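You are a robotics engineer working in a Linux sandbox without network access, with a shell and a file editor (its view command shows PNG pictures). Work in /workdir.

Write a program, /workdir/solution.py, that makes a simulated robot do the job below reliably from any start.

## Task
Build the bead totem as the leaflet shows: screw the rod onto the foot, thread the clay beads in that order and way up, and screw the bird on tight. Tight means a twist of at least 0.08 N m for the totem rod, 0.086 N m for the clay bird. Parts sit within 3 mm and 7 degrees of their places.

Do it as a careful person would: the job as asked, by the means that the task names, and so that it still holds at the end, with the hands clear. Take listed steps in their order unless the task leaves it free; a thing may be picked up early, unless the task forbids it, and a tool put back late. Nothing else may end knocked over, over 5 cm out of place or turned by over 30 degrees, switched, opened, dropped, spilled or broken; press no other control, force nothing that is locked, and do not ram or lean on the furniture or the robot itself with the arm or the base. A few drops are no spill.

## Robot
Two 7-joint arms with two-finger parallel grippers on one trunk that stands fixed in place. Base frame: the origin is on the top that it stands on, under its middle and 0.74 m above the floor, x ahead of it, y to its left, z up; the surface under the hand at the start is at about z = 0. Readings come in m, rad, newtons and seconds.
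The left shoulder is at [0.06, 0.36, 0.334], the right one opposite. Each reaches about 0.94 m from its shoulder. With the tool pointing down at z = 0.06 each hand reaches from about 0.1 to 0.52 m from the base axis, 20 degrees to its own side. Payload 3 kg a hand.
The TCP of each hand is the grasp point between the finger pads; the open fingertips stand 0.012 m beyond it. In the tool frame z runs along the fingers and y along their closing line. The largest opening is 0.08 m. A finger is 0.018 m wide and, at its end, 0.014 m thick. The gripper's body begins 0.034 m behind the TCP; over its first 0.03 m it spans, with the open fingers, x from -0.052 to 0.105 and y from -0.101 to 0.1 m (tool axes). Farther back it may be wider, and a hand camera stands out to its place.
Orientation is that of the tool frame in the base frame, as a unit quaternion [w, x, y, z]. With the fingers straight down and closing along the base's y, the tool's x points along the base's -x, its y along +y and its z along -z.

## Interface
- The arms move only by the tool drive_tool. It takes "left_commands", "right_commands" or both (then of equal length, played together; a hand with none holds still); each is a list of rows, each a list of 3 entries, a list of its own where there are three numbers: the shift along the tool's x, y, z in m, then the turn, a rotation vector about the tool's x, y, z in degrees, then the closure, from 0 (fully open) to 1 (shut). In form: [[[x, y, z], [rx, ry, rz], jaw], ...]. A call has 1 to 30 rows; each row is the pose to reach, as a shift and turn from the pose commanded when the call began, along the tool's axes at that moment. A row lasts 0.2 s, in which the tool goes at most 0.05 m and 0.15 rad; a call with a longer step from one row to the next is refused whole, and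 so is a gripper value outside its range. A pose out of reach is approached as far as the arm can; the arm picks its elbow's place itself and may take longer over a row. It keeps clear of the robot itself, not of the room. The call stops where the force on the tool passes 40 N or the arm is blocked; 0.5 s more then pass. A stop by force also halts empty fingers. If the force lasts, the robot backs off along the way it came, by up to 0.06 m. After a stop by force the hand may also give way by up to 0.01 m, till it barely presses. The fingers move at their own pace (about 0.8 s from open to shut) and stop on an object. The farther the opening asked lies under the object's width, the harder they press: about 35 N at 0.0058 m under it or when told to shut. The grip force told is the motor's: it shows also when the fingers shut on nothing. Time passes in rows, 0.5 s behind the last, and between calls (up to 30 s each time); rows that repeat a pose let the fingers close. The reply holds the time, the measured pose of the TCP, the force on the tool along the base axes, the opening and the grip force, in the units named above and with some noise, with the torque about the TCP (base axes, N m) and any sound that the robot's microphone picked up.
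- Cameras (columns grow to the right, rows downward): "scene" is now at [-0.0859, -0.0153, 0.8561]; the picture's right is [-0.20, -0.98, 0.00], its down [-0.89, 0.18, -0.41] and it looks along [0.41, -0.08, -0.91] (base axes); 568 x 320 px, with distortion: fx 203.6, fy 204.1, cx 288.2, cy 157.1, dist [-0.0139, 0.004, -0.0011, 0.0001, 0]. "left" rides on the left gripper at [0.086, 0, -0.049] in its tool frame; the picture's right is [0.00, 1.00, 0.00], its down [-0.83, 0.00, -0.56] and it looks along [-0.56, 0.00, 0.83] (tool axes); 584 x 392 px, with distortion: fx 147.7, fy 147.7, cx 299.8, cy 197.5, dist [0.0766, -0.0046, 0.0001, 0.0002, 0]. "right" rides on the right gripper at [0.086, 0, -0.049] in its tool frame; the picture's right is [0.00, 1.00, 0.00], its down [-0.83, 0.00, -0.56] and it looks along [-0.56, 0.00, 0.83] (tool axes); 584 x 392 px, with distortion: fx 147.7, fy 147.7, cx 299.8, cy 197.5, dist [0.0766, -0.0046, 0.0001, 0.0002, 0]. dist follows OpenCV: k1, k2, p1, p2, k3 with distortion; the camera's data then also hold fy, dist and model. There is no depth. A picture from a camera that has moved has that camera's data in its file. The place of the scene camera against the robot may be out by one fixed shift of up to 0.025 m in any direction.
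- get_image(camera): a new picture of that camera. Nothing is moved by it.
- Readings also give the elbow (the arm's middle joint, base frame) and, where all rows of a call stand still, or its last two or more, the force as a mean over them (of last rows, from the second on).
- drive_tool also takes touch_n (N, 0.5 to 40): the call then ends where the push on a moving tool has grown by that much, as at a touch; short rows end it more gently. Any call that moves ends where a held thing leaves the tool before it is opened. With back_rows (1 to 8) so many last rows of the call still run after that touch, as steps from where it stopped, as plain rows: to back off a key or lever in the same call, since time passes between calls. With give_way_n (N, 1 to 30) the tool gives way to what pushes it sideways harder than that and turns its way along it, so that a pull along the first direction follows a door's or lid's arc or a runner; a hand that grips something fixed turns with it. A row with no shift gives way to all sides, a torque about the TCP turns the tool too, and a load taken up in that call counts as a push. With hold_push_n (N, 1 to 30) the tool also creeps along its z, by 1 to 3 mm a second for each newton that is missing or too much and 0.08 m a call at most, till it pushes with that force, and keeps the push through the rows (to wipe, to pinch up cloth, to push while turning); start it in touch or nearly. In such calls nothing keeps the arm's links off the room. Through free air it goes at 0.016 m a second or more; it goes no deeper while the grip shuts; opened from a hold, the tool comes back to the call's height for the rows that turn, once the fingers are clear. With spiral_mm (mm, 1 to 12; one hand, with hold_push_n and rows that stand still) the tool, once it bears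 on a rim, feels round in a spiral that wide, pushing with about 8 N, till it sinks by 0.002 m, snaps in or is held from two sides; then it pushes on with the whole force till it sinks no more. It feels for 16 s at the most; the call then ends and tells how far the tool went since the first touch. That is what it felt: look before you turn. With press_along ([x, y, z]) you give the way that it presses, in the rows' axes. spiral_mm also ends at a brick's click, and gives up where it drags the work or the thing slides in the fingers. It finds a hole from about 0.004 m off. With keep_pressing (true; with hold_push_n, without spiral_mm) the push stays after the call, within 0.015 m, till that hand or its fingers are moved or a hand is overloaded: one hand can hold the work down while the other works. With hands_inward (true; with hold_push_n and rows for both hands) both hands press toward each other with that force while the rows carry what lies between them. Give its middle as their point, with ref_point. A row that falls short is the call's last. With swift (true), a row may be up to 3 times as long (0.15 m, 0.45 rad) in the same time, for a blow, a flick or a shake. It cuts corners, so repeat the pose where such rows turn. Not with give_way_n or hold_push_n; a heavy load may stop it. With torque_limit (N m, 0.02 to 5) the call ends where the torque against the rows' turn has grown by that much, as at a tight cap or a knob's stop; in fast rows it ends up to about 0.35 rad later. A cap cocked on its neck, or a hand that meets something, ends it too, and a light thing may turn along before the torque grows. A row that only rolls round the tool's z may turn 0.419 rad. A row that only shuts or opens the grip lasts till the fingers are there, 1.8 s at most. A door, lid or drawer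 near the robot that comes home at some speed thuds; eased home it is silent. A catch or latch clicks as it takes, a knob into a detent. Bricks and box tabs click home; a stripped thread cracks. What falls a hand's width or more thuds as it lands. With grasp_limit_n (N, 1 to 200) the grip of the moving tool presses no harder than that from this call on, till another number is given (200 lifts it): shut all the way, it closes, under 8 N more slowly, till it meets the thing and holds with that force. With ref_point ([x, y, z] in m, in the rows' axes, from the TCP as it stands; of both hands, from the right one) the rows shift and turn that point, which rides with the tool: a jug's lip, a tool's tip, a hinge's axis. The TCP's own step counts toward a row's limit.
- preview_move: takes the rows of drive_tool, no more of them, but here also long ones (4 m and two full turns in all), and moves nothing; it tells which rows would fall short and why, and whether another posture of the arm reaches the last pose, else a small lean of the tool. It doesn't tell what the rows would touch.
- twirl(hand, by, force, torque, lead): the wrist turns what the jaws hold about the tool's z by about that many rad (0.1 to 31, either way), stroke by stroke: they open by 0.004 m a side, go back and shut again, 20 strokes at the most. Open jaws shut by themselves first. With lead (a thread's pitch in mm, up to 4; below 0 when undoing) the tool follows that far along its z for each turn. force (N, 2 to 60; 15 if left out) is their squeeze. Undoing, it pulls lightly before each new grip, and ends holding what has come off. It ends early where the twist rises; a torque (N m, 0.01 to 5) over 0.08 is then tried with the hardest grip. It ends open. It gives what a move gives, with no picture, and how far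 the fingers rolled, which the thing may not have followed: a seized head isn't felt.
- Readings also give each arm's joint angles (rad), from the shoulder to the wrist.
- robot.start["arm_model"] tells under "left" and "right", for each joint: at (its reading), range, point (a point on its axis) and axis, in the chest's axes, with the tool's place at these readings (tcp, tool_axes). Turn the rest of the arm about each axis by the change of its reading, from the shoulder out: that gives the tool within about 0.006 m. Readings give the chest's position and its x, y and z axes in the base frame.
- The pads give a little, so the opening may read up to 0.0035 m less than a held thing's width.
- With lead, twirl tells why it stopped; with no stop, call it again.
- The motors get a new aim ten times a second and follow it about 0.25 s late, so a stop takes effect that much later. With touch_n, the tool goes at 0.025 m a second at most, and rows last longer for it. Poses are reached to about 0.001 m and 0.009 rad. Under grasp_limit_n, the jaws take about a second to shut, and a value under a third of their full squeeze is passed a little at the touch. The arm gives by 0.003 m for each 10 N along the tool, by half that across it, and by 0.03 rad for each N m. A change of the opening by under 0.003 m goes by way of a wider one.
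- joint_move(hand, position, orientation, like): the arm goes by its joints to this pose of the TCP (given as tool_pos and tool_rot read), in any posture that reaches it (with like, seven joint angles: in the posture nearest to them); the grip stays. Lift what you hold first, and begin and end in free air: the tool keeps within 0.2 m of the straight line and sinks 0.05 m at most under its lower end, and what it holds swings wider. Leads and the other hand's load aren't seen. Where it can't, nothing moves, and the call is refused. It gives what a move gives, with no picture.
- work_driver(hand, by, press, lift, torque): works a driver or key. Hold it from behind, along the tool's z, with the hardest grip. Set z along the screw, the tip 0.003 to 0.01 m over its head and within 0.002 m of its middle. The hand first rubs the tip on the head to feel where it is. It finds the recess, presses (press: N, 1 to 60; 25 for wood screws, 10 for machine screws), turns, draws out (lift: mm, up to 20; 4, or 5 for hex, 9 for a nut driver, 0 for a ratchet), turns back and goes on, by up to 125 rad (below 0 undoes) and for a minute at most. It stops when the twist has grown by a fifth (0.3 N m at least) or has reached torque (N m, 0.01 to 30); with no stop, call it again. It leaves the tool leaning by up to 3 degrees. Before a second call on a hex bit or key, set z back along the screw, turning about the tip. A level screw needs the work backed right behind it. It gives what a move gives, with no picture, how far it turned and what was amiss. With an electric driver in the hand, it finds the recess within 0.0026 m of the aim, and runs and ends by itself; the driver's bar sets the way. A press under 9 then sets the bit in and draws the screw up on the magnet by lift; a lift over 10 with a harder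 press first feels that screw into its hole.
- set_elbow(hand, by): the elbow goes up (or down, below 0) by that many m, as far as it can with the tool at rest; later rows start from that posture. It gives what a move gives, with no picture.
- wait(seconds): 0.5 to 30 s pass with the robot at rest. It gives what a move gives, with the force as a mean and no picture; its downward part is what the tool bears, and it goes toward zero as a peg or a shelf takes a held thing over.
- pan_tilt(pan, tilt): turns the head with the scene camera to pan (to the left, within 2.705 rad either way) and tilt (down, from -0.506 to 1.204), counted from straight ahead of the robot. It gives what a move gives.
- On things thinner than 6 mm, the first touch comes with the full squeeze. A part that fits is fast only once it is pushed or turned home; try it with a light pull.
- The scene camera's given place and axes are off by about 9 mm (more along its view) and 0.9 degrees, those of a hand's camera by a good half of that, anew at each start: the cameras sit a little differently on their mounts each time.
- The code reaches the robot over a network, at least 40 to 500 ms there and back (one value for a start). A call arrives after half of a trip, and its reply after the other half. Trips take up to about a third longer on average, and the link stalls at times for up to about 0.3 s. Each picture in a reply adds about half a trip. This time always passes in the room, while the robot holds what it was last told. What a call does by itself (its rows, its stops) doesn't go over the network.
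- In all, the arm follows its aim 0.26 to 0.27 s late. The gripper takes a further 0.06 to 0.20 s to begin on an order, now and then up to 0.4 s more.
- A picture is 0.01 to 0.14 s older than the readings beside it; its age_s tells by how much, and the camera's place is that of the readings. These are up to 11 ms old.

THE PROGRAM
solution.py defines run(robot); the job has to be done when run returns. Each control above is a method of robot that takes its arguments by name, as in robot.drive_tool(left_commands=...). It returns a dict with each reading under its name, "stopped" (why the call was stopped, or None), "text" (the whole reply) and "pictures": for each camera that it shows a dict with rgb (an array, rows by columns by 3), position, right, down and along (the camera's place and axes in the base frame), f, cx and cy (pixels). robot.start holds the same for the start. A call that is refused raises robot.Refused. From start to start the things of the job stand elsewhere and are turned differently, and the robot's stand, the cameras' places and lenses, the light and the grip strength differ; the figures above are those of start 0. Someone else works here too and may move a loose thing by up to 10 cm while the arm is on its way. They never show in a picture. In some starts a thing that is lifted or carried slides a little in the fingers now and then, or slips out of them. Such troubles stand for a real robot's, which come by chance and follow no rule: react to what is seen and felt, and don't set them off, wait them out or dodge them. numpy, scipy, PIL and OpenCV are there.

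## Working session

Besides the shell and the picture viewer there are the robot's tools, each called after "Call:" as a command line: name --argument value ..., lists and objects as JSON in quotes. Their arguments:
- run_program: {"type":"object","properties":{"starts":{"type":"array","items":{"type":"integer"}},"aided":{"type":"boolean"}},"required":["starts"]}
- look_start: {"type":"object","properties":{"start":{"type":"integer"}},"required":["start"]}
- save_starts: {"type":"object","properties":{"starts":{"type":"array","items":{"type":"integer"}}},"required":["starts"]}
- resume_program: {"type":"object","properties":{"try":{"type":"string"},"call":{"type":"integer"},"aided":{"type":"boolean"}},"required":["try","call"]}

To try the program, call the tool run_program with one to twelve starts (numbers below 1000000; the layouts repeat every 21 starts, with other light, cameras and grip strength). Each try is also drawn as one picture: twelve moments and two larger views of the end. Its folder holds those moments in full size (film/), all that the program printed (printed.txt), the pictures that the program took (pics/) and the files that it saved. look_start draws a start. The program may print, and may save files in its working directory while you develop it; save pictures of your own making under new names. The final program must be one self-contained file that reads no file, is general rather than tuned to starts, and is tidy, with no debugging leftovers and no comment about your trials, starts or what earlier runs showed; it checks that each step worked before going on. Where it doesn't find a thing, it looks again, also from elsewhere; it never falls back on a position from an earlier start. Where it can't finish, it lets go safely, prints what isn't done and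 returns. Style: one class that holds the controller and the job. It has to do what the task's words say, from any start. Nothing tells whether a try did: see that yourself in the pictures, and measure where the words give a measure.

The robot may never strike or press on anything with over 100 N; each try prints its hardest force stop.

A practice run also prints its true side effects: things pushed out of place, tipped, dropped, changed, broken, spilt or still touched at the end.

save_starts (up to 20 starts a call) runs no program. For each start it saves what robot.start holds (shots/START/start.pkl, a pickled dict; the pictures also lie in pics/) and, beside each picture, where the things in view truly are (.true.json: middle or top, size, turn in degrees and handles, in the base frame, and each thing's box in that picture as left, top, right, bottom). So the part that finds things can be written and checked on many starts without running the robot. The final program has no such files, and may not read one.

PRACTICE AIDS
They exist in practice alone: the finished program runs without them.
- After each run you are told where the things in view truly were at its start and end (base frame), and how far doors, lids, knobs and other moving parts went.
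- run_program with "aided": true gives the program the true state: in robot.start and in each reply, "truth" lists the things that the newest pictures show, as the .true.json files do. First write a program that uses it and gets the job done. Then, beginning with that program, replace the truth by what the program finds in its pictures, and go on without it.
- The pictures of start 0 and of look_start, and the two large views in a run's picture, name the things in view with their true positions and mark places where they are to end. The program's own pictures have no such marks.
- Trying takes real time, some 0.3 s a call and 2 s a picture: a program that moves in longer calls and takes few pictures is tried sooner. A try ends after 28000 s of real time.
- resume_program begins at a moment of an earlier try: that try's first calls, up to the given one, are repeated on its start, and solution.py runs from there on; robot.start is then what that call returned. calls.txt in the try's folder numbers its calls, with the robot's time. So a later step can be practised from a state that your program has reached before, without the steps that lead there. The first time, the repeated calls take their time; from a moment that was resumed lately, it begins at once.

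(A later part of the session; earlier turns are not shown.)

```bash
cd /workdir; ls; wc -l src/*
```

```text
dev
pics
runs
shots
solution.py
src
src_bak1
src_bak2
start0
truth.txt
v
  138 src/0_head.py
   60 src/1_geom.py
   49 src/2_shapes.py
  198 src/3_plan.py
   88 src/4_move.py
  196 src/5_see.py
  190 src/6_find.py
  335 src/7_skills.py
   68 src/8_job.py
    4 src/9_run.py
 1326 total
```

```bash
cd /workdir; cat src/0_head.py src/1_geom.py src/2_shapes.py
```

```text
"""Builds the bead totem: screws the rod onto the foot, threads the beads, screws the bird on.

A pose is a 4 x 4 matrix in the base frame. The frame of a part lies in the middle of its
underside, with z up along its bore; the bird looks along its x. Lengths are in metres, except in
the outlines of the parts and of the robot, which are in millimetres.
"""
from types import SimpleNamespace

import cv2
import numpy as np
from scipy import ndimage
from scipy.optimize import least_squares
from scipy.spatial.transform import Rotation

HANDS = ("left", "right")
SIDE = {"left": 1, "right": -1}
OTHER = {"left": "right", "right": "left"}
UP = np.array([0.0, 0.0, 1.0])

# The beads as the leaflet orders them, from the bottom up.
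BEADS = ("drum", "ball", "flower", "bowl", "barrel", "block", "wheel", "cone")
PARTS = ("rod", *BEADS, "bird")

# Turned outlines as (radius, height) pairs, the way up that the leaflet shows.
PROFILES = {
    "foot": [(67.5, 0), (67.5, 22), (36, 32)],
    "drum": [(22, 0), (26.2, 1.6), (26.2, 18.2), (10, 20)],
    "ball": [(12.2, 0), (17, 5.5), (19.2, 11.3), (19.2, 18.7), (17, 24.5), (12.7, 30)],
    "bowl": [(10.8, 0), (21.2, 7.4), (22.8, 13.3), (23.8, 19.4), (9, 21)],
    "barrel": [(10.8, 0), (13.7, 4), (13.8, 13.2), (10.7, 18)],
    "wheel": [(9, 0), (21.5, 2.5), (21.9, 12), (9, 16)],
    "cone": [(20.3, 0), (20.6, 6.8), (9.7, 24)],
    "bore": [(5.2, 0)],
}
# Per part: its width between the pads, the lowest and highest level at which it is that wide, and
# the number of directions round its axis from which it is gripped.
GRIPS = {
    "rod": (0.008, 0.147, 0.177, 16), "drum": (0.054, 0.002, 0.018, 16), "ball": (0.040, 0.011, 0.019, 16),
    "flower": (0.052, 0.001, 0.015, 8), "bowl": (0.048, 0.012, 0.020, 16), "barrel": (0.028, 0.004, 0.014, 16),
    "block": (0.032, 0.001, 0.019, 4), "wheel": (0.044, 0.003, 0.012, 16), "cone": (0.042, 0.000, 0.008, 16),
    "bird": (0.026, 0.017, 0.025, 2),
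}
BIRD_HEAD = np.array([0.014, 0.0, 0.038])
HOLDER_TOP, FOOT_TOP, STUD_TOP, NUT_TOP = 0.012, 0.032, 0.043, 0.048
ROD_SHOULDER, BIRD_SEAT, ROD_TOP = 0.209, 0.213, 0.223
LEAFLET_WIDTH, LEAFLET_DEPTH, LEAFLET_HEIGHT = 0.42, 0.145, 0.265
# The turns, in degrees about its x and y, by which a part can lie fallen over.
FALLEN = {"rod": [(0, 93)], "ball": [(0, 50), (0, 70), (0, 90)], "bowl": [(0, 78), (0, 180)],
          "cone": [(0, 126), (0, 180)], "bird": [(88, 0), (-88, 0)]}

PITCH = 0.001
THREAD_LENGTH = {"rod": 0.0064, "bird": 0.0042}
SNUG_NM = 0.07
# The twists tried in turn, as a weak grip or the loose foot may slip under the higher ones.
TIGHT_NM = (0.135, 0.135, 0.135, 0.11, 0.095)

# Colours as ranges of hue (degrees), saturation and value, once the table has been brought to its own.
TABLE_RGB = np.array([0.72, 0.58, 0.42])
COLOURS = {
    "table": ((27, 40), (0.32, 0.58), (0.4, 1)), "paper": ((0, 360), (0, 0.27), (0.5, 2)),
    "foot": ((10, 25), (0.25, 0.66), (0.2, 0.9)), "rod": ((33, 60), (0.58, 1), (0.3, 2)),
    "drum": ((205, 240), (0.18, 1), (0.15, 2)), "ball": ((38, 58), (0.53, 1), (0.3, 2)),
    "flower": ((325, 358), (0.16, 0.7), (0.4, 2)), "bowl": ((85, 145), (0.16, 1), (0.15, 2)),
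    "barrel": ((0, 360), (0, 0.29), (0.3, 2)), "block": ((262, 320), (0.14, 1), (0.15, 2)),
    "wheel": ((155, 195), (0.18, 1), (0.15, 2)), "cone": ((-8, 15), (0.5, 1), (0.25, 2)),
    "bird": ((19, 33), (0.56, 1), (0.45, 2)), "rod ends": ((33, 60), (0.58, 1), (0.3, 2)),
}
YAW_CHOICES = {"flower": range(0, 45, 5), "block": range(0, 90, 10), "bird": range(0, 360, 15)}
MAP_AREA, MAP_CELL = ((-0.15, 0.85), (-0.85, 0.95)), 0.0025
WORK_RANGE = 0.66  # how far round the foot the table is searched
LANDMARKS = {"rod": "rod ends"}  # what is measured from close by, where it is not the whole part
# The scores of a match that tell a thing from the table and from things like it.
LEAST_SCORE = {**dict.fromkeys(("foot", *PARTS), 0.55), "barrel": 0.75, "rod": 0.75, "rod ends": 0.34}
# Poses of the left hand that look over the table, as (x, y, z, yaw, tilt); the right hand mirrors them.
SURVEY = [(0.40, 0.40, 0.33, 180, 15), (0.33, 0.10, 0.31, 175, -5), (0.30, 0.10, 0.31, 135, 40),
          (0.33, 0.16, 0.31, 80, 0), (0.38, 0.08, 0.31, 15, 20), (0.33, 0.05, 0.31, -70, 10)]
ATTEMPTS = 10

PAD = np.array([0.0, 0.0, 0.003])  # middle of the finger pads in the tool frame
FULL_OPENING, EMPTY_OPENING = 0.08, 0.0066
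CARRY_N, PIVOT_N = 20.0, 4.0
LOWERING_TILT = np.radians(74)  # the hand and its camera then pass beside the rod
DRAW_BACK = 0.06
RELEASE_GAPS = (0.004, 0.02, 0.04)
CARRY_CEILING, CARRY_RANGE = 0.38, 0.54  # parts are carried low and over the table
PARKED = (0.2, -0.1, -0.9, 1.7, 0.0, 1.5, -0.8)

# The arm's links as (length, offset, twist) and the distance from the wrist to the TCP.
LINKS = [(0, 0.334, 0), (0, 0, -90), (0, 0.316, 90), (0.0825, 0, 90), (-0.0825, 0.384, -90),
         (0, 0, 90), (0.088, 0, 90)]
WRIST_TO_TCP = 0.207
ARM_BASE_RADIUS = 0.102  # the robot keeps its grippers so far from the first axis of each arm
# Balls that cover the right arm, as (link, x, y, z, radius); link 6 is the tool frame.
# The left arm is its mirror image.
ARM_BALLS = np.array(
    [(0, 0, 0, -250, 72), (0, 0, 0, -180, 66), (0, 0, -15, -115, 66), (0, 0, -70, 0, 68),
     (1, 0, 0, 0, 66), (1, 0, 0, 70, 68), (1, 0, -115, 15, 66), (1, 0, -180, 0, 64),
     (2, 0, 0, -80, 62), (2, 82, 55, 0, 62), (3, 0, 0, 0, 60), (3, 0, 0, 55, 62),
     (3, -82, 80, 0, 62), (4, 0, 0, -230, 60), (4, 0, 52, -185, 50), (4, 0, 78, -130, 38),
     (4, 0, 90, -75, 40), (4, 0, 80, 0, 60), (4, 0, 30, 0, 56), (5, 0, 0, 10, 54),
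     (5, 45, 10, 0, 52), (5, 88, 42, 0, 52), (5, 88, 0, 0, 52), (5, 88, -35, 0, 50),
     (6, 0, 0, -130, 50), (6, 0, -65, -130, 30), (6, 0, 70, -110, 22), (6, 0, 0, -90, 35)]
    + [(6, 0, y, z, 27) for y in (-80, -55, -28, 0, 28, 55, 80) for z in (-56, -86)]
    + [(6, 91, 0, -65, 21), (6, 62, 0, -78, 14), (6, 40, 0, -87, 14),
       (6, -40, -7, -53, 17), (6, -40, 7, -53, 17), (6, -40, 0, -68, 21)], float)
# Balls that cover a finger, as (y beyond its pad, z, radius).
FINGER_BALLS = np.array([(7, 4, 11), (13, -12, 13), (14, -27, 15)], float)
# Balls that cover the camera post and the feet of the arms, in the base frame.
STAND_BALLS = np.array(
    [(0, 0, 15, 64), (0, 0, 55, 56)]
    + [(x, y, 100, 18) for x in range(-115, 66, 20) for y in (-12, 12)]
    + [(-0.22 * z, 0, 100 + z, 32) for z in range(20, 660, 40)] + [(-120, 0, 840, 120)]
    + [(x, y, 45, 88) for x in (-20, 50) for y in (-360, 360)], float)


class TotemBuilder:
    """The controller and the job."""

    def __init__(self, robot):
        self.robot = robot
        self.now = robot.start
        self.random = np.random.default_rng(1)
        model = robot.start["arm_model"]
        self.limits = {hand: np.array(model[hand]["range"]).T for hand in HANDS}
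        self.shoulders = {hand: np.array(model[hand]["point"][0][:2]) for hand in HANDS}
        self.jaw = dict.fromkeys(HANDS, 0.0)
        self.camera_error = {hand: np.eye(4) for hand in HANDS}
        self.gain = dict.fromkeys(HANDS, 1 / 235)
        self.shapes = self.make_shapes()
        self.places = {}  # poses of the things that stand on the table
        self.held = dict.fromkeys(HANDS)  # name and pose in the tool frame of what a hand holds
        self.taken_from = np.eye(4)
        self.failed_grips = []
        self.mounted = []
        self.loose = []
        self.leaflets = []
        self.clutter = np.zeros((0, 4))

    # ------------------------------------------------------------------ geometry

    @staticmethod
    def frame(position=(0, 0, 0), turn=(0, 0, 0)):
        pose = np.eye(4)
        pose[:3, :3] = Rotation.from_rotvec(np.array(turn, float)).as_matrix()
        pose[:3, 3] = position
        return pose

    @staticmethod
    def apply(pose, points):
        return np.asarray(points) @ pose[:3, :3].T + pose[:3, 3]

    @staticmethod
    def shifted(pose, shift):
        moved = np.array(pose)
        moved[..., :3, 3] += shift
        return moved

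    @staticmethod
    def at_height(pose, z):
        moved = np.array(pose)
        moved[..., 2, 3] = z
        return moved

    @staticmethod
    def turn_of(pose):
        return Rotation.from_matrix(pose[..., :3, :3]).as_rotvec()

    @staticmethod
    def yaw_of(pose):
        return np.arctan2(pose[1, 0], pose[0, 0])

    @staticmethod
    def tilt_of(pose):
        return np.arccos(np.clip(pose[2, 2], -1, 1))

    @staticmethod
    def lean_of(tool):
        """How far the fingers are tilted from straight down toward the side of the camera."""
        return np.arctan2(tool[2, 0], -tool[2, 2])

    def about(self, point, turn):
        """The motion that turns about a point."""
        return self.frame(point, turn) @ self.frame(-np.asarray(point))

    def pointing(self, position, yaw, tilt=0.0):
        """A tool pose with the camera toward yaw and the fingers tilted that way from straight down."""
        return (self.frame(position, yaw * UP) @ self.frame(turn=(np.pi, 0, 0))
                @ self.frame(turn=(0, tilt, 0)))

    def between(self, start, goal, share):
        """The pose on the way on which the middle of the pads goes straight."""
        pad = self.frame(PAD)
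        step = np.linalg.inv(start @ pad) @ goal @ pad
        part = np.zeros_like(step) + np.eye(4)
        part[..., :3, :3] = Rotation.from_rotvec(share * self.turn_of(step)).as_matrix()
        part[..., :3, 3] = share * step[..., :3, 3]
        return start @ pad @ part @ self.frame(-PAD)

    @staticmethod
    def make_shapes():
        """Per part, the corner points of the convex pieces that it is made of."""
        def turned(profile, count=36):
            angles = np.linspace(0, 2 * np.pi, count, endpoint=False)
            return np.array([(r * np.cos(a), r * np.sin(a), z) for r, z in profile for a in angles])

        sphere = turned([(np.cos(a), np.sin(a)) for a in np.linspace(-1.45, 1.45, 13)], 24)
        cube = np.array([(x, y, z) for x in (-1, 1) for y in (-1, 1) for z in (-1, 1)])
        shapes = {name: [turned(profile)] for name, profile in PROFILES.items()}
        tip = turned([(2.9, 177), (2.9, 189.7), (2, 191)], 24)
        shapes["rod"] = [turned([(12, 0), (12, 16)], 24), turned([(4, 16), (4, 177)], 24), tip]
        shapes["rod ends"] = [turned([(11.7, 16)]), tip]
        shapes["block"] = [np.vstack([cube * (edge + (15, 15, 9)) for edge in np.eye(3)]) + (0, 0, 10)]
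        shapes["flower"] = [turned([(20, 0), (20, 16)], 16)] + [
            turned([(9.6, 0), (9.6, 16)], 16) + (17.6 * np.cos(a), 17.6 * np.sin(a), 0)
            for a in (np.arange(8) + 0.5) * np.pi / 4]
        shapes["bird"] = [turned([(11.6, 0), (11.6, 14)], 24), sphere * (21.5, 13.1, 11.8) + (0, 0, 23),
                          sphere * 8.3 + 1000 * BIRD_HEAD,
                          Rotation.from_rotvec((0, 0.58, 0)).apply(cube * (10, 5.9, 2.9)) + (-21.8, 0, 32)]
        shapes["leaflet"] = [1000 * np.array([(up * LEAFLET_DEPTH, side * LEAFLET_WIDTH / 2, up * LEAFLET_HEIGHT)
                                              for up in (0, 1) for side in (-1, 1)])]
        return {name: [piece / 1000 for piece in pieces] for name, pieces in shapes.items()}

    def height(self, name):
        return np.vstack(self.shapes[name])[:, 2].max()

    def radius(self, name):
        return np.linalg.norm(np.vstack(self.shapes[name])[:, :2], axis=1).max()

    def middle(self, name, pose):
        return self.apply(pose, self.height(name) / 2 * UP)

    def from_foot(self, points):
        return np.linalg.norm(points[..., :2] - self.places["foot"][:2, 3], axis=-1)

    def resting(self, name, pose, spot=(0, 0, 0)):
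        """The pose shifted so that the part lies on the table with its main piece over a spot."""
        main = self.apply(pose, self.shapes[name][name == "bird"]).mean(0)
        return self.shifted(pose, np.subtract(spot, (*main[:2], self.apply(pose, np.vstack(self.shapes[name]))[:, 2].min())))

    def seat(self, name):
        """The pose in which a part belongs on the foot."""
        if name in BEADS:
            z = NUT_TOP + sum(self.height(bead) for bead in BEADS[:BEADS.index(name)])
        else:
            z = FOOT_TOP if name == "rod" else BIRD_SEAT
        return self.frame((*self.places["foot"][:2, 3], z))
```

```bash
cd /workdir; cat src/3_plan.py src/4_move.py
```

```text
    # ------------------------------------------------------------------ arm model and planning

    def link_frames(self, hand, joints):
        """The frames of all links for each row of joint angles, and the Jacobians."""
        side = -SIDE[hand]
        signs = np.array([side, 1, side, -1, side, -1, side])
        angles = np.atleast_2d(joints) * signs + [0, 0, 0, 0, 0, np.pi, np.pi]
        pose, frames = self.frame((*self.shoulders[hand], 0)), []
        for (length, offset, twist), angle in zip(LINKS, angles.T):
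            spin = np.tile(np.eye(4), (len(angle), 1, 1))
            spin[:, 0, 0] = spin[:, 1, 1] = np.cos(angle)
            spin[:, 1, 0], spin[:, 0, 1], spin[:, 2, 3] = np.sin(angle), -np.sin(angle), offset
            cos, sin = np.cos(np.radians(twist)), np.sin(np.radians(twist))
            bend = np.array([[1, 0, 0, length], [0, cos, -sin, 0], [0, sin, cos, 0], [0, 0, 0, 1]])
            pose = pose @ bend @ spin
            frames.append(pose)
        frames = np.stack(frames, 1)
        frames[:, 6, :3, 3] += WRIST_TO_TCP * frames[:, 6, :3, 2]
        axes = frames[:, :, :3, 2] * signs[:, None]
        levers = frames[:, 6:, :3, 3] - frames[:, :, :3, 3]
        return frames, np.concatenate([np.cross(axes, levers), axes], 2).transpose(0, 2, 1)

    def solve(self, hand, joints, goals, rounds=4):
        """Joint angles that reach the goals with the least change, as the arm itself picks them."""
        joints = np.array(joints, float, ndmin=2)
        for _ in range(rounds):
            frames, jacobian = self.link_frames(hand, joints)
            tool = frames[:, 6]
            miss = np.hstack([(goals - tool)[:, :3, 3],
                              self.turn_of(goals[..., :3, :3] @ tool[:, :3, :3].transpose(0, 2, 1))])
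            back = jacobian.transpose(0, 2, 1)
            step = (back @ np.linalg.solve(jacobian @ back + 1e-4 * np.eye(6), miss[..., None]))[..., 0]
            joints += step * np.minimum(1, 0.4 / (abs(step).max(1, keepdims=True) + 1e-9))
        return joints, abs(miss).max(1) < 1e-3

    def arm_balls(self, hand, joints, opening):
        """Middles and radii of the balls that cover the arm; the six of the fingers come last."""
        fingers = [(6, 0, side * (500 * opening + y), z, r) for y, z, r in FINGER_BALLS for side in (1, -1)]
        balls = np.vstack([ARM_BALLS, fingers])
        link = balls[:, 0].astype(int)
        balls[np.arange(len(balls)), 2 + link % 2] *= -SIDE[hand]
        frames = self.link_frames(hand, joints)[0][:, link]
        middles = np.einsum("nbij,bj->nbi", frames[..., :3, :3], balls[:, 1:4] / 1000) + frames[..., :3, 3]
        return middles, balls[:, 4] / 1000

    def columns(self, skip=()):
        """What stands on the table, as upright cylinders (x, y, radius, height)."""
        columns = list(self.clutter)
        things = {name: pose for name, pose in self.places.items() if name not in skip}
        if "totem" not in skip:
            things.update({name: self.seat(name) for name in self.mounted})
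        for name, pose in things.items():
            for piece in self.shapes[name]:
                points = self.apply(pose, piece)
                middle = (points.min(0) + points.max(0))[:2] / 2
                columns.append((*middle, np.linalg.norm(points[:, :2] - middle, axis=1).max(), points[:, 2].max()))
        return np.array(columns).reshape(-1, 4)

    def room_distance(self, points, skip=()):
        """The distance from each point to the nearest thing on the table, or to what has not been looked at."""
        if "foot" not in self.places:
            return points[..., 2] - np.where(points[..., 0] > 0.2, LEAFLET_HEIGHT, 0.2)
        nearest = np.hypot((WORK_RANGE - self.from_foot(points)).clip(0), (points[..., 2] - 0.2).clip(0))
        for x, y, radius, height in self.columns(skip):
            beside = np.hypot(points[..., 0] - x, points[..., 1] - y) - radius
            above = points[..., 2] - height
            nearest = np.minimum(nearest, np.hypot(beside.clip(0), above.clip(0))
                                 + np.maximum(beside, above).clip(None, 0))
        for pose in self.leaflets:
            x, y, z = np.moveaxis(self.apply(np.linalg.inv(pose), points), -1, 0)
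            face = (z * LEAFLET_DEPTH - x * LEAFLET_HEIGHT) / np.hypot(LEAFLET_DEPTH, LEAFLET_HEIGHT)
            wedge = np.max([face, x - LEAFLET_DEPTH, z - LEAFLET_HEIGHT], 0).clip(0)
            nearest = np.minimum(nearest, np.hypot(wedge, (abs(y) - LEAFLET_WIDTH / 2).clip(0)) - 0.008)
        return nearest

    def clearances(self, hand, joints, opening, skip=()):
        """For each row of joint angles, the room left beyond the safety margin toward each kind of obstacle."""
        def gaps(chosen, margin, others, other_radii):
            squares = ((balls[:, chosen] ** 2).sum(-1)[..., None] + (others ** 2).sum(-1)[..., None, :]
                       - 2 * balls[:, chosen] @ np.swapaxes(others, -1, -2))
            return (np.sqrt(squares.clip(0)) - (radii + margin)[chosen, None] - other_radii).min((1, 2))

        balls, radii = self.arm_balls(hand, joints, opening)
        link = np.append(ARM_BALLS[:, 0], [7] * 6)
        moving, gripper = link >= 2, link >= 6
        forearm = (link == 4) & (np.append(ARM_BALLS[:, 3], [0] * 6) < 0)
        margins = np.select([link == 7, link == 6], [0.002, 0.003], 0.015)
        padded = radii + margins
        room = [(self.room_distance(balls[:, gripper], skip) - padded[gripper]).min(1),
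                (self.room_distance(balls[:, moving & ~gripper]) - padded[moving & ~gripper]).min(1),
                (balls[..., 2] - padded)[:, moving & (link < 7)].min(1),
                gaps(moving, margins + 0.004, STAND_BALLS[:, :3] / 1000, STAND_BALLS[:, 3] / 1000),
                gaps(moving, 0.022, *self.arm_balls(OTHER[hand], self.joints(OTHER[hand]), FULL_OPENING)),
                gaps(link >= 4, np.where(link == 4, 0.012, 0.025), balls[:, ~moving], radii[~moving]),
                gaps(gripper, 0.02, balls[:, forearm], radii[forearm])]
        room += [(np.linalg.norm(balls[:, gripper, :2] - shoulder, axis=2) - radii[gripper]).min(1) - ARM_BASE_RADIUS
                 for shoulder in self.shoulders.values()]
        if self.held[hand] and "load" not in skip:
            name, grip = self.held[hand]
            corners = self.apply(grip, np.vstack(self.shapes[name])[::7])
            tools = self.link_frames(hand, joints)[0][:, 6]
            load = corners @ tools[:, :3, :3].transpose(0, 2, 1) + tools[:, None, :3, 3]
            room += [np.minimum(self.room_distance(load, skip), load[..., 2]).min(1) - 0.01,
                     CARRY_CEILING - tools[:, 2, 3], CARRY_RANGE - self.from_foot(tools[:, :3, 3])]
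        return np.column_stack(room)

    def joint_room(self, hand, joints):
        low, high = self.limits[hand]
        return np.minimum(joints - low, high - joints).min(-1)

    def postures(self, hand, goals, count):
        """Several postures for each goal: the index of the goal and the joint angles of each."""
        index = np.repeat(np.arange(len(goals)), count)
        reach = (goals[:, :2, 3] - WRIST_TO_TCP * goals[:, :2, 2] - self.shoulders[hand])[index]
        swing = np.tile(np.linspace(-1.3, 1.3, count), len(goals))
        seeds = self.random.normal([0, 0.2, 0, 2.2, 0, 1.0, -0.8], [0.1, 0.4, 0.1, 0.2, 1.3, 0.4, 1.5], (len(index), 7))
        seeds[:, 0] += swing - SIDE[hand] * np.arctan2(reach[:, 1], reach[:, 0])
        seeds[:, 2] -= swing
        joints, reached = self.solve(hand, seeds, goals[index], 30)
        middle = self.limits[hand].mean(0)
        joints = (joints - middle + np.pi) % (2 * np.pi) - np.pi + middle
        usable = reached & (self.joint_room(hand, joints) > 0.025)
        return index[usable], joints[usable]

    def rate_routes(self, hand, routes, opening, skip=(), count=8):
        """The ways in which the arm can follow routes of tool poses, the best first."""
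        routes = np.array(routes)
        index, first = self.postures(hand, routes[:, 0], count)
        joints, clear, slack = first, np.ones(len(index)), np.ones(len(index))
        stops = [routes[:, 0]]
        for start, goal in zip(np.swapaxes(routes, 0, 1), np.swapaxes(routes, 0, 1)[1:]):
            step = np.linalg.inv(start) @ goal
            size = max(np.linalg.norm(step[:, :3, 3], axis=1).max() / 0.03,
                       np.linalg.norm(self.turn_of(step), axis=1).max() / 0.2)
            stops += [self.between(start, goal, share) for share in np.linspace(0, 1, int(size) + 2)[1:]]
        for stop in stops:
            if not len(index):
                return []
            before, (joints, reached) = joints, self.solve(hand, joints, stop[index])
            clear = np.minimum(clear, self.clearances(hand, joints, opening, skip).min(1))
            slack = np.min([slack, self.joint_room(hand, joints), joints[:, 3] - 0.67, joints[:, 5] + 0.47], 0)
            keep = reached & (clear > 0) & (slack > 0.025) & (abs(joints - before).max(1) < 0.55)
            index, first, joints, clear, slack = (values[keep] for values in (index, first, joints, clear, slack))
        costs = 4 * np.exp(-clear / 0.008) + 3 * np.exp(-slack / 0.15) + 0.25 * first[:, 2] ** 2
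        return [SimpleNamespace(hand=hand, index=index[k], route=routes[index[k]], first=first[k],
                                last=joints[k], cost=costs[k]) for k in np.argsort(costs)]

    def joint_path(self, hand, goal):
        """Postures that lead to the goal along clear straight lines in joint space, or None."""
        ends, opening, wanted = np.array([self.joints(hand), goal]), self.opening(hand), 0.015
        at_ends = self.clearances(hand, ends, opening) - 0.004
        heights = self.link_frames(hand, ends)[0][:, 6, 2, 3]
        floor, ceiling = min(*heights, 0.25) - 0.01, max(*heights, 0.65) + 0.1
        low, high = self.limits[hand] + [[0.06], [-0.06]]
        high[3], low[5] = max(2.75, *ends[:, 3]), min(-0.2, *ends[:, 5])

        def advance(start, aim):
            """The farthest posture toward the aim, and whether it is the aim itself. Only the ends may be tight."""
            line = np.linspace(start, aim, int(abs(aim - start).max() / 0.03) + 2)
            from_ends = abs(line[:, None] - ends).max(2, keepdims=True)
            needed = (at_ends + (0.02 - 2 * (at_ends + 0.004).clip(None, 0)) * from_ends).min(1).clip(None, wanted)
            z = self.link_frames(hand, line)[0][:, 6, 2, 3]
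            blocked = np.flatnonzero((z < floor) | (z > ceiling) | (self.clearances(hand, line, opening) <= needed).any(1))
            return (line[max(blocked[0] - 2, 0)], False) if len(blocked) else (aim, True)

        def nearest(paths, joints):
            return min(paths, key=lambda path: np.linalg.norm(path[-1] - joints))

        def straightened(path):
            reach = next((k for k in range(len(path) - 1, 1, -1) if advance(path[0], path[k])[1]), 1)
            return [path[reach]] + (straightened(path[reach:]) if reach < len(path) - 1 else [])

        if at_ends[1].min() < -0.016:
            return None
        if advance(*ends)[1]:
            return [goal]
        trees = [[ends[0]]], [[goal]]
        for attempt in range(1200):
            side, wanted = attempt % 2, max(0.003, 0.015 - attempt / 25000)
            if attempt % 4 < 2:
                path = trees[side][self.random.integers(len(trees[side]))]
                tool = self.link_frames(hand, path[-1])[0][0, 6] @ self.frame(turn=self.random.normal(0, 0.25, 3))
                aim = self.solve(hand, path[-1] + self.random.normal(0, 0.15, 7),
                                 self.shifted(tool, self.random.normal(0.06 * UP, 0.06)))[0][0]
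            else:
                aim = self.random.normal(self.random.dirichlet((1, 1)) @ ends, self.random.uniform(0.1, 1))
                path = nearest(trees[side], aim)
            reached = advance(path[-1], aim.clip(low, high))[0]
            if abs(reached - path[-1]).max() > 0.05:
                facing = nearest(trees[1 - side], reached)
                met, joined = advance(facing[-1], reached)
                if joined:
                    return straightened((path + [reached] + facing[::-1])[::1 - 2 * side])
                trees[side].append(path + [reached])
                if abs(met - facing[-1]).max() > 0.05:
                    trees[1 - side].append(facing + [met])
        return None

    # ------------------------------------------------------------------ moving

    def tool(self, hand):
        w, x, y, z = self.now[hand + "_tool_rot"]
        return self.frame(self.now[hand + "_tool_pos"], Rotation.from_quat([x, y, z, w]).as_rotvec())

    def joints(self, hand):
        return np.array(self.now[hand + "_joint angles"])

    def opening(self, hand):
        return self.now[hand + "_opening"]

    def command(self, control, **arguments):
        """Calls a control of the robot and tells why it stopped, if it did."""
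        self.now = getattr(self.robot, control)(**arguments)
        stopped = self.now["stopped"] or ""
        self.require("passed its limit" not in stopped, "an arm met something")
        return stopped

    def row(self, hand, step):
        return [step[:3, 3].tolist(), np.degrees(self.turn_of(step)).tolist(), self.jaw[hand]]

    def move(self, hand, goal, speed=0.15, **options):
        """Moves the tool straight to a pose and lets it come to rest; tells why it stopped, if it did."""
        for _ in range(6):
            step = np.linalg.inv(self.tool(hand)) @ goal
            size = max(np.linalg.norm(step[:3, 3]) / (0.2 * speed),
                       np.linalg.norm(self.turn_of(step)) / min(0.14, 0.05 + speed / 2))
            shares = np.linspace(0, 1, int(size) + 2)[1:]
            rows = [self.row(hand, self.between(np.eye(4), step, share)) for share in shares[:28]]
            stopped = self.command("drive_tool", **{hand + "_commands": rows + rows[-1:] * 2}, **options)
            if stopped or len(shares) <= 28:
                break
        return stopped or ("out of reach" if np.linalg.norm((self.tool(hand) - goal)[:3, 3]) > 0.007 else "")

    def settle(self, hand, goal, within=0.0005, speed=0.1):
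        """Moves to a pose and takes out what the arm leaves over sideways."""
        for _ in range(4):
            stopped = self.move(hand, goal, speed)
            tool = self.tool(hand)
            miss = (tool - goal)[:3, 3] * (1, 1, 0.4)
            if stopped or (np.linalg.norm(miss) < within and np.linalg.norm((tool - goal)[:3, 2]) < 0.012):
                break
        return stopped

    def set_jaw(self, hand, opening, force=200.0):
        self.jaw[hand] = float(np.clip(1 - opening / FULL_OPENING, 0, 1))
        self.command("drive_tool", **{hand + "_commands": [self.row(hand, np.eye(4))] * 2}, grasp_limit_n=force)

    def joint_line(self, hand, goal, splits=3):
        """Goes to a posture by the joints, in pieces on which the tool goes nearly straight."""
        start = self.joints(hand)
        poses = self.link_frames(hand, np.linspace(start, goal, 20))[0][:, 6]
        track = poses[:, :3, 3]
        bulge = np.linalg.norm(track - np.linspace(track[0], track[-1], 20), axis=1).max()
        if not splits or (bulge < 0.17 and track[:, 2].min() > track[[0, -1], 2].min() - 0.04):
            x, y, z, w = Rotation.from_matrix(poses[-1, :3, :3]).as_quat().tolist()
            try:
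                stopped = self.command("joint_move", hand=hand, position=track[-1].tolist(),
                                       orientation=[w, x, y, z], like=goal.tolist())
                self.require(not stopped, stopped)
                return abs(self.joints(hand) - goal).max() < 0.2
            except self.robot.Refused:
                if not splits:
                    return False
        return self.joint_line(hand, (start + goal) / 2, splits - 1) and self.joint_line(hand, goal, splits - 1)

    def travel(self, hand, goal):
        """Takes the arm to a posture round everything known; tells whether it got there."""
        if abs(self.joints(hand) - goal).max() < 0.01:
            return True
        path = self.joint_path(hand, goal)
        return path is not None and all(self.joint_line(hand, joints) for joints in path)

    def enter(self, ways):
        """Travels to the start of the best of these ways that can be reached, and returns that way."""
        ways = sorted(ways, key=lambda way: way.cost + 0.15 * np.linalg.norm(way.first - self.joints(way.hand)))
        for way in ways[:5]:
            if self.travel(way.hand, way.first):
                return way
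            if not self.held[way.hand]:
                self.park(way.hand)
        return None

    def park(self, hand):
        """Takes a hand up and out to its own side, clear of the work and of the other arm."""
        return self.travel(hand, np.array(PARKED))
```

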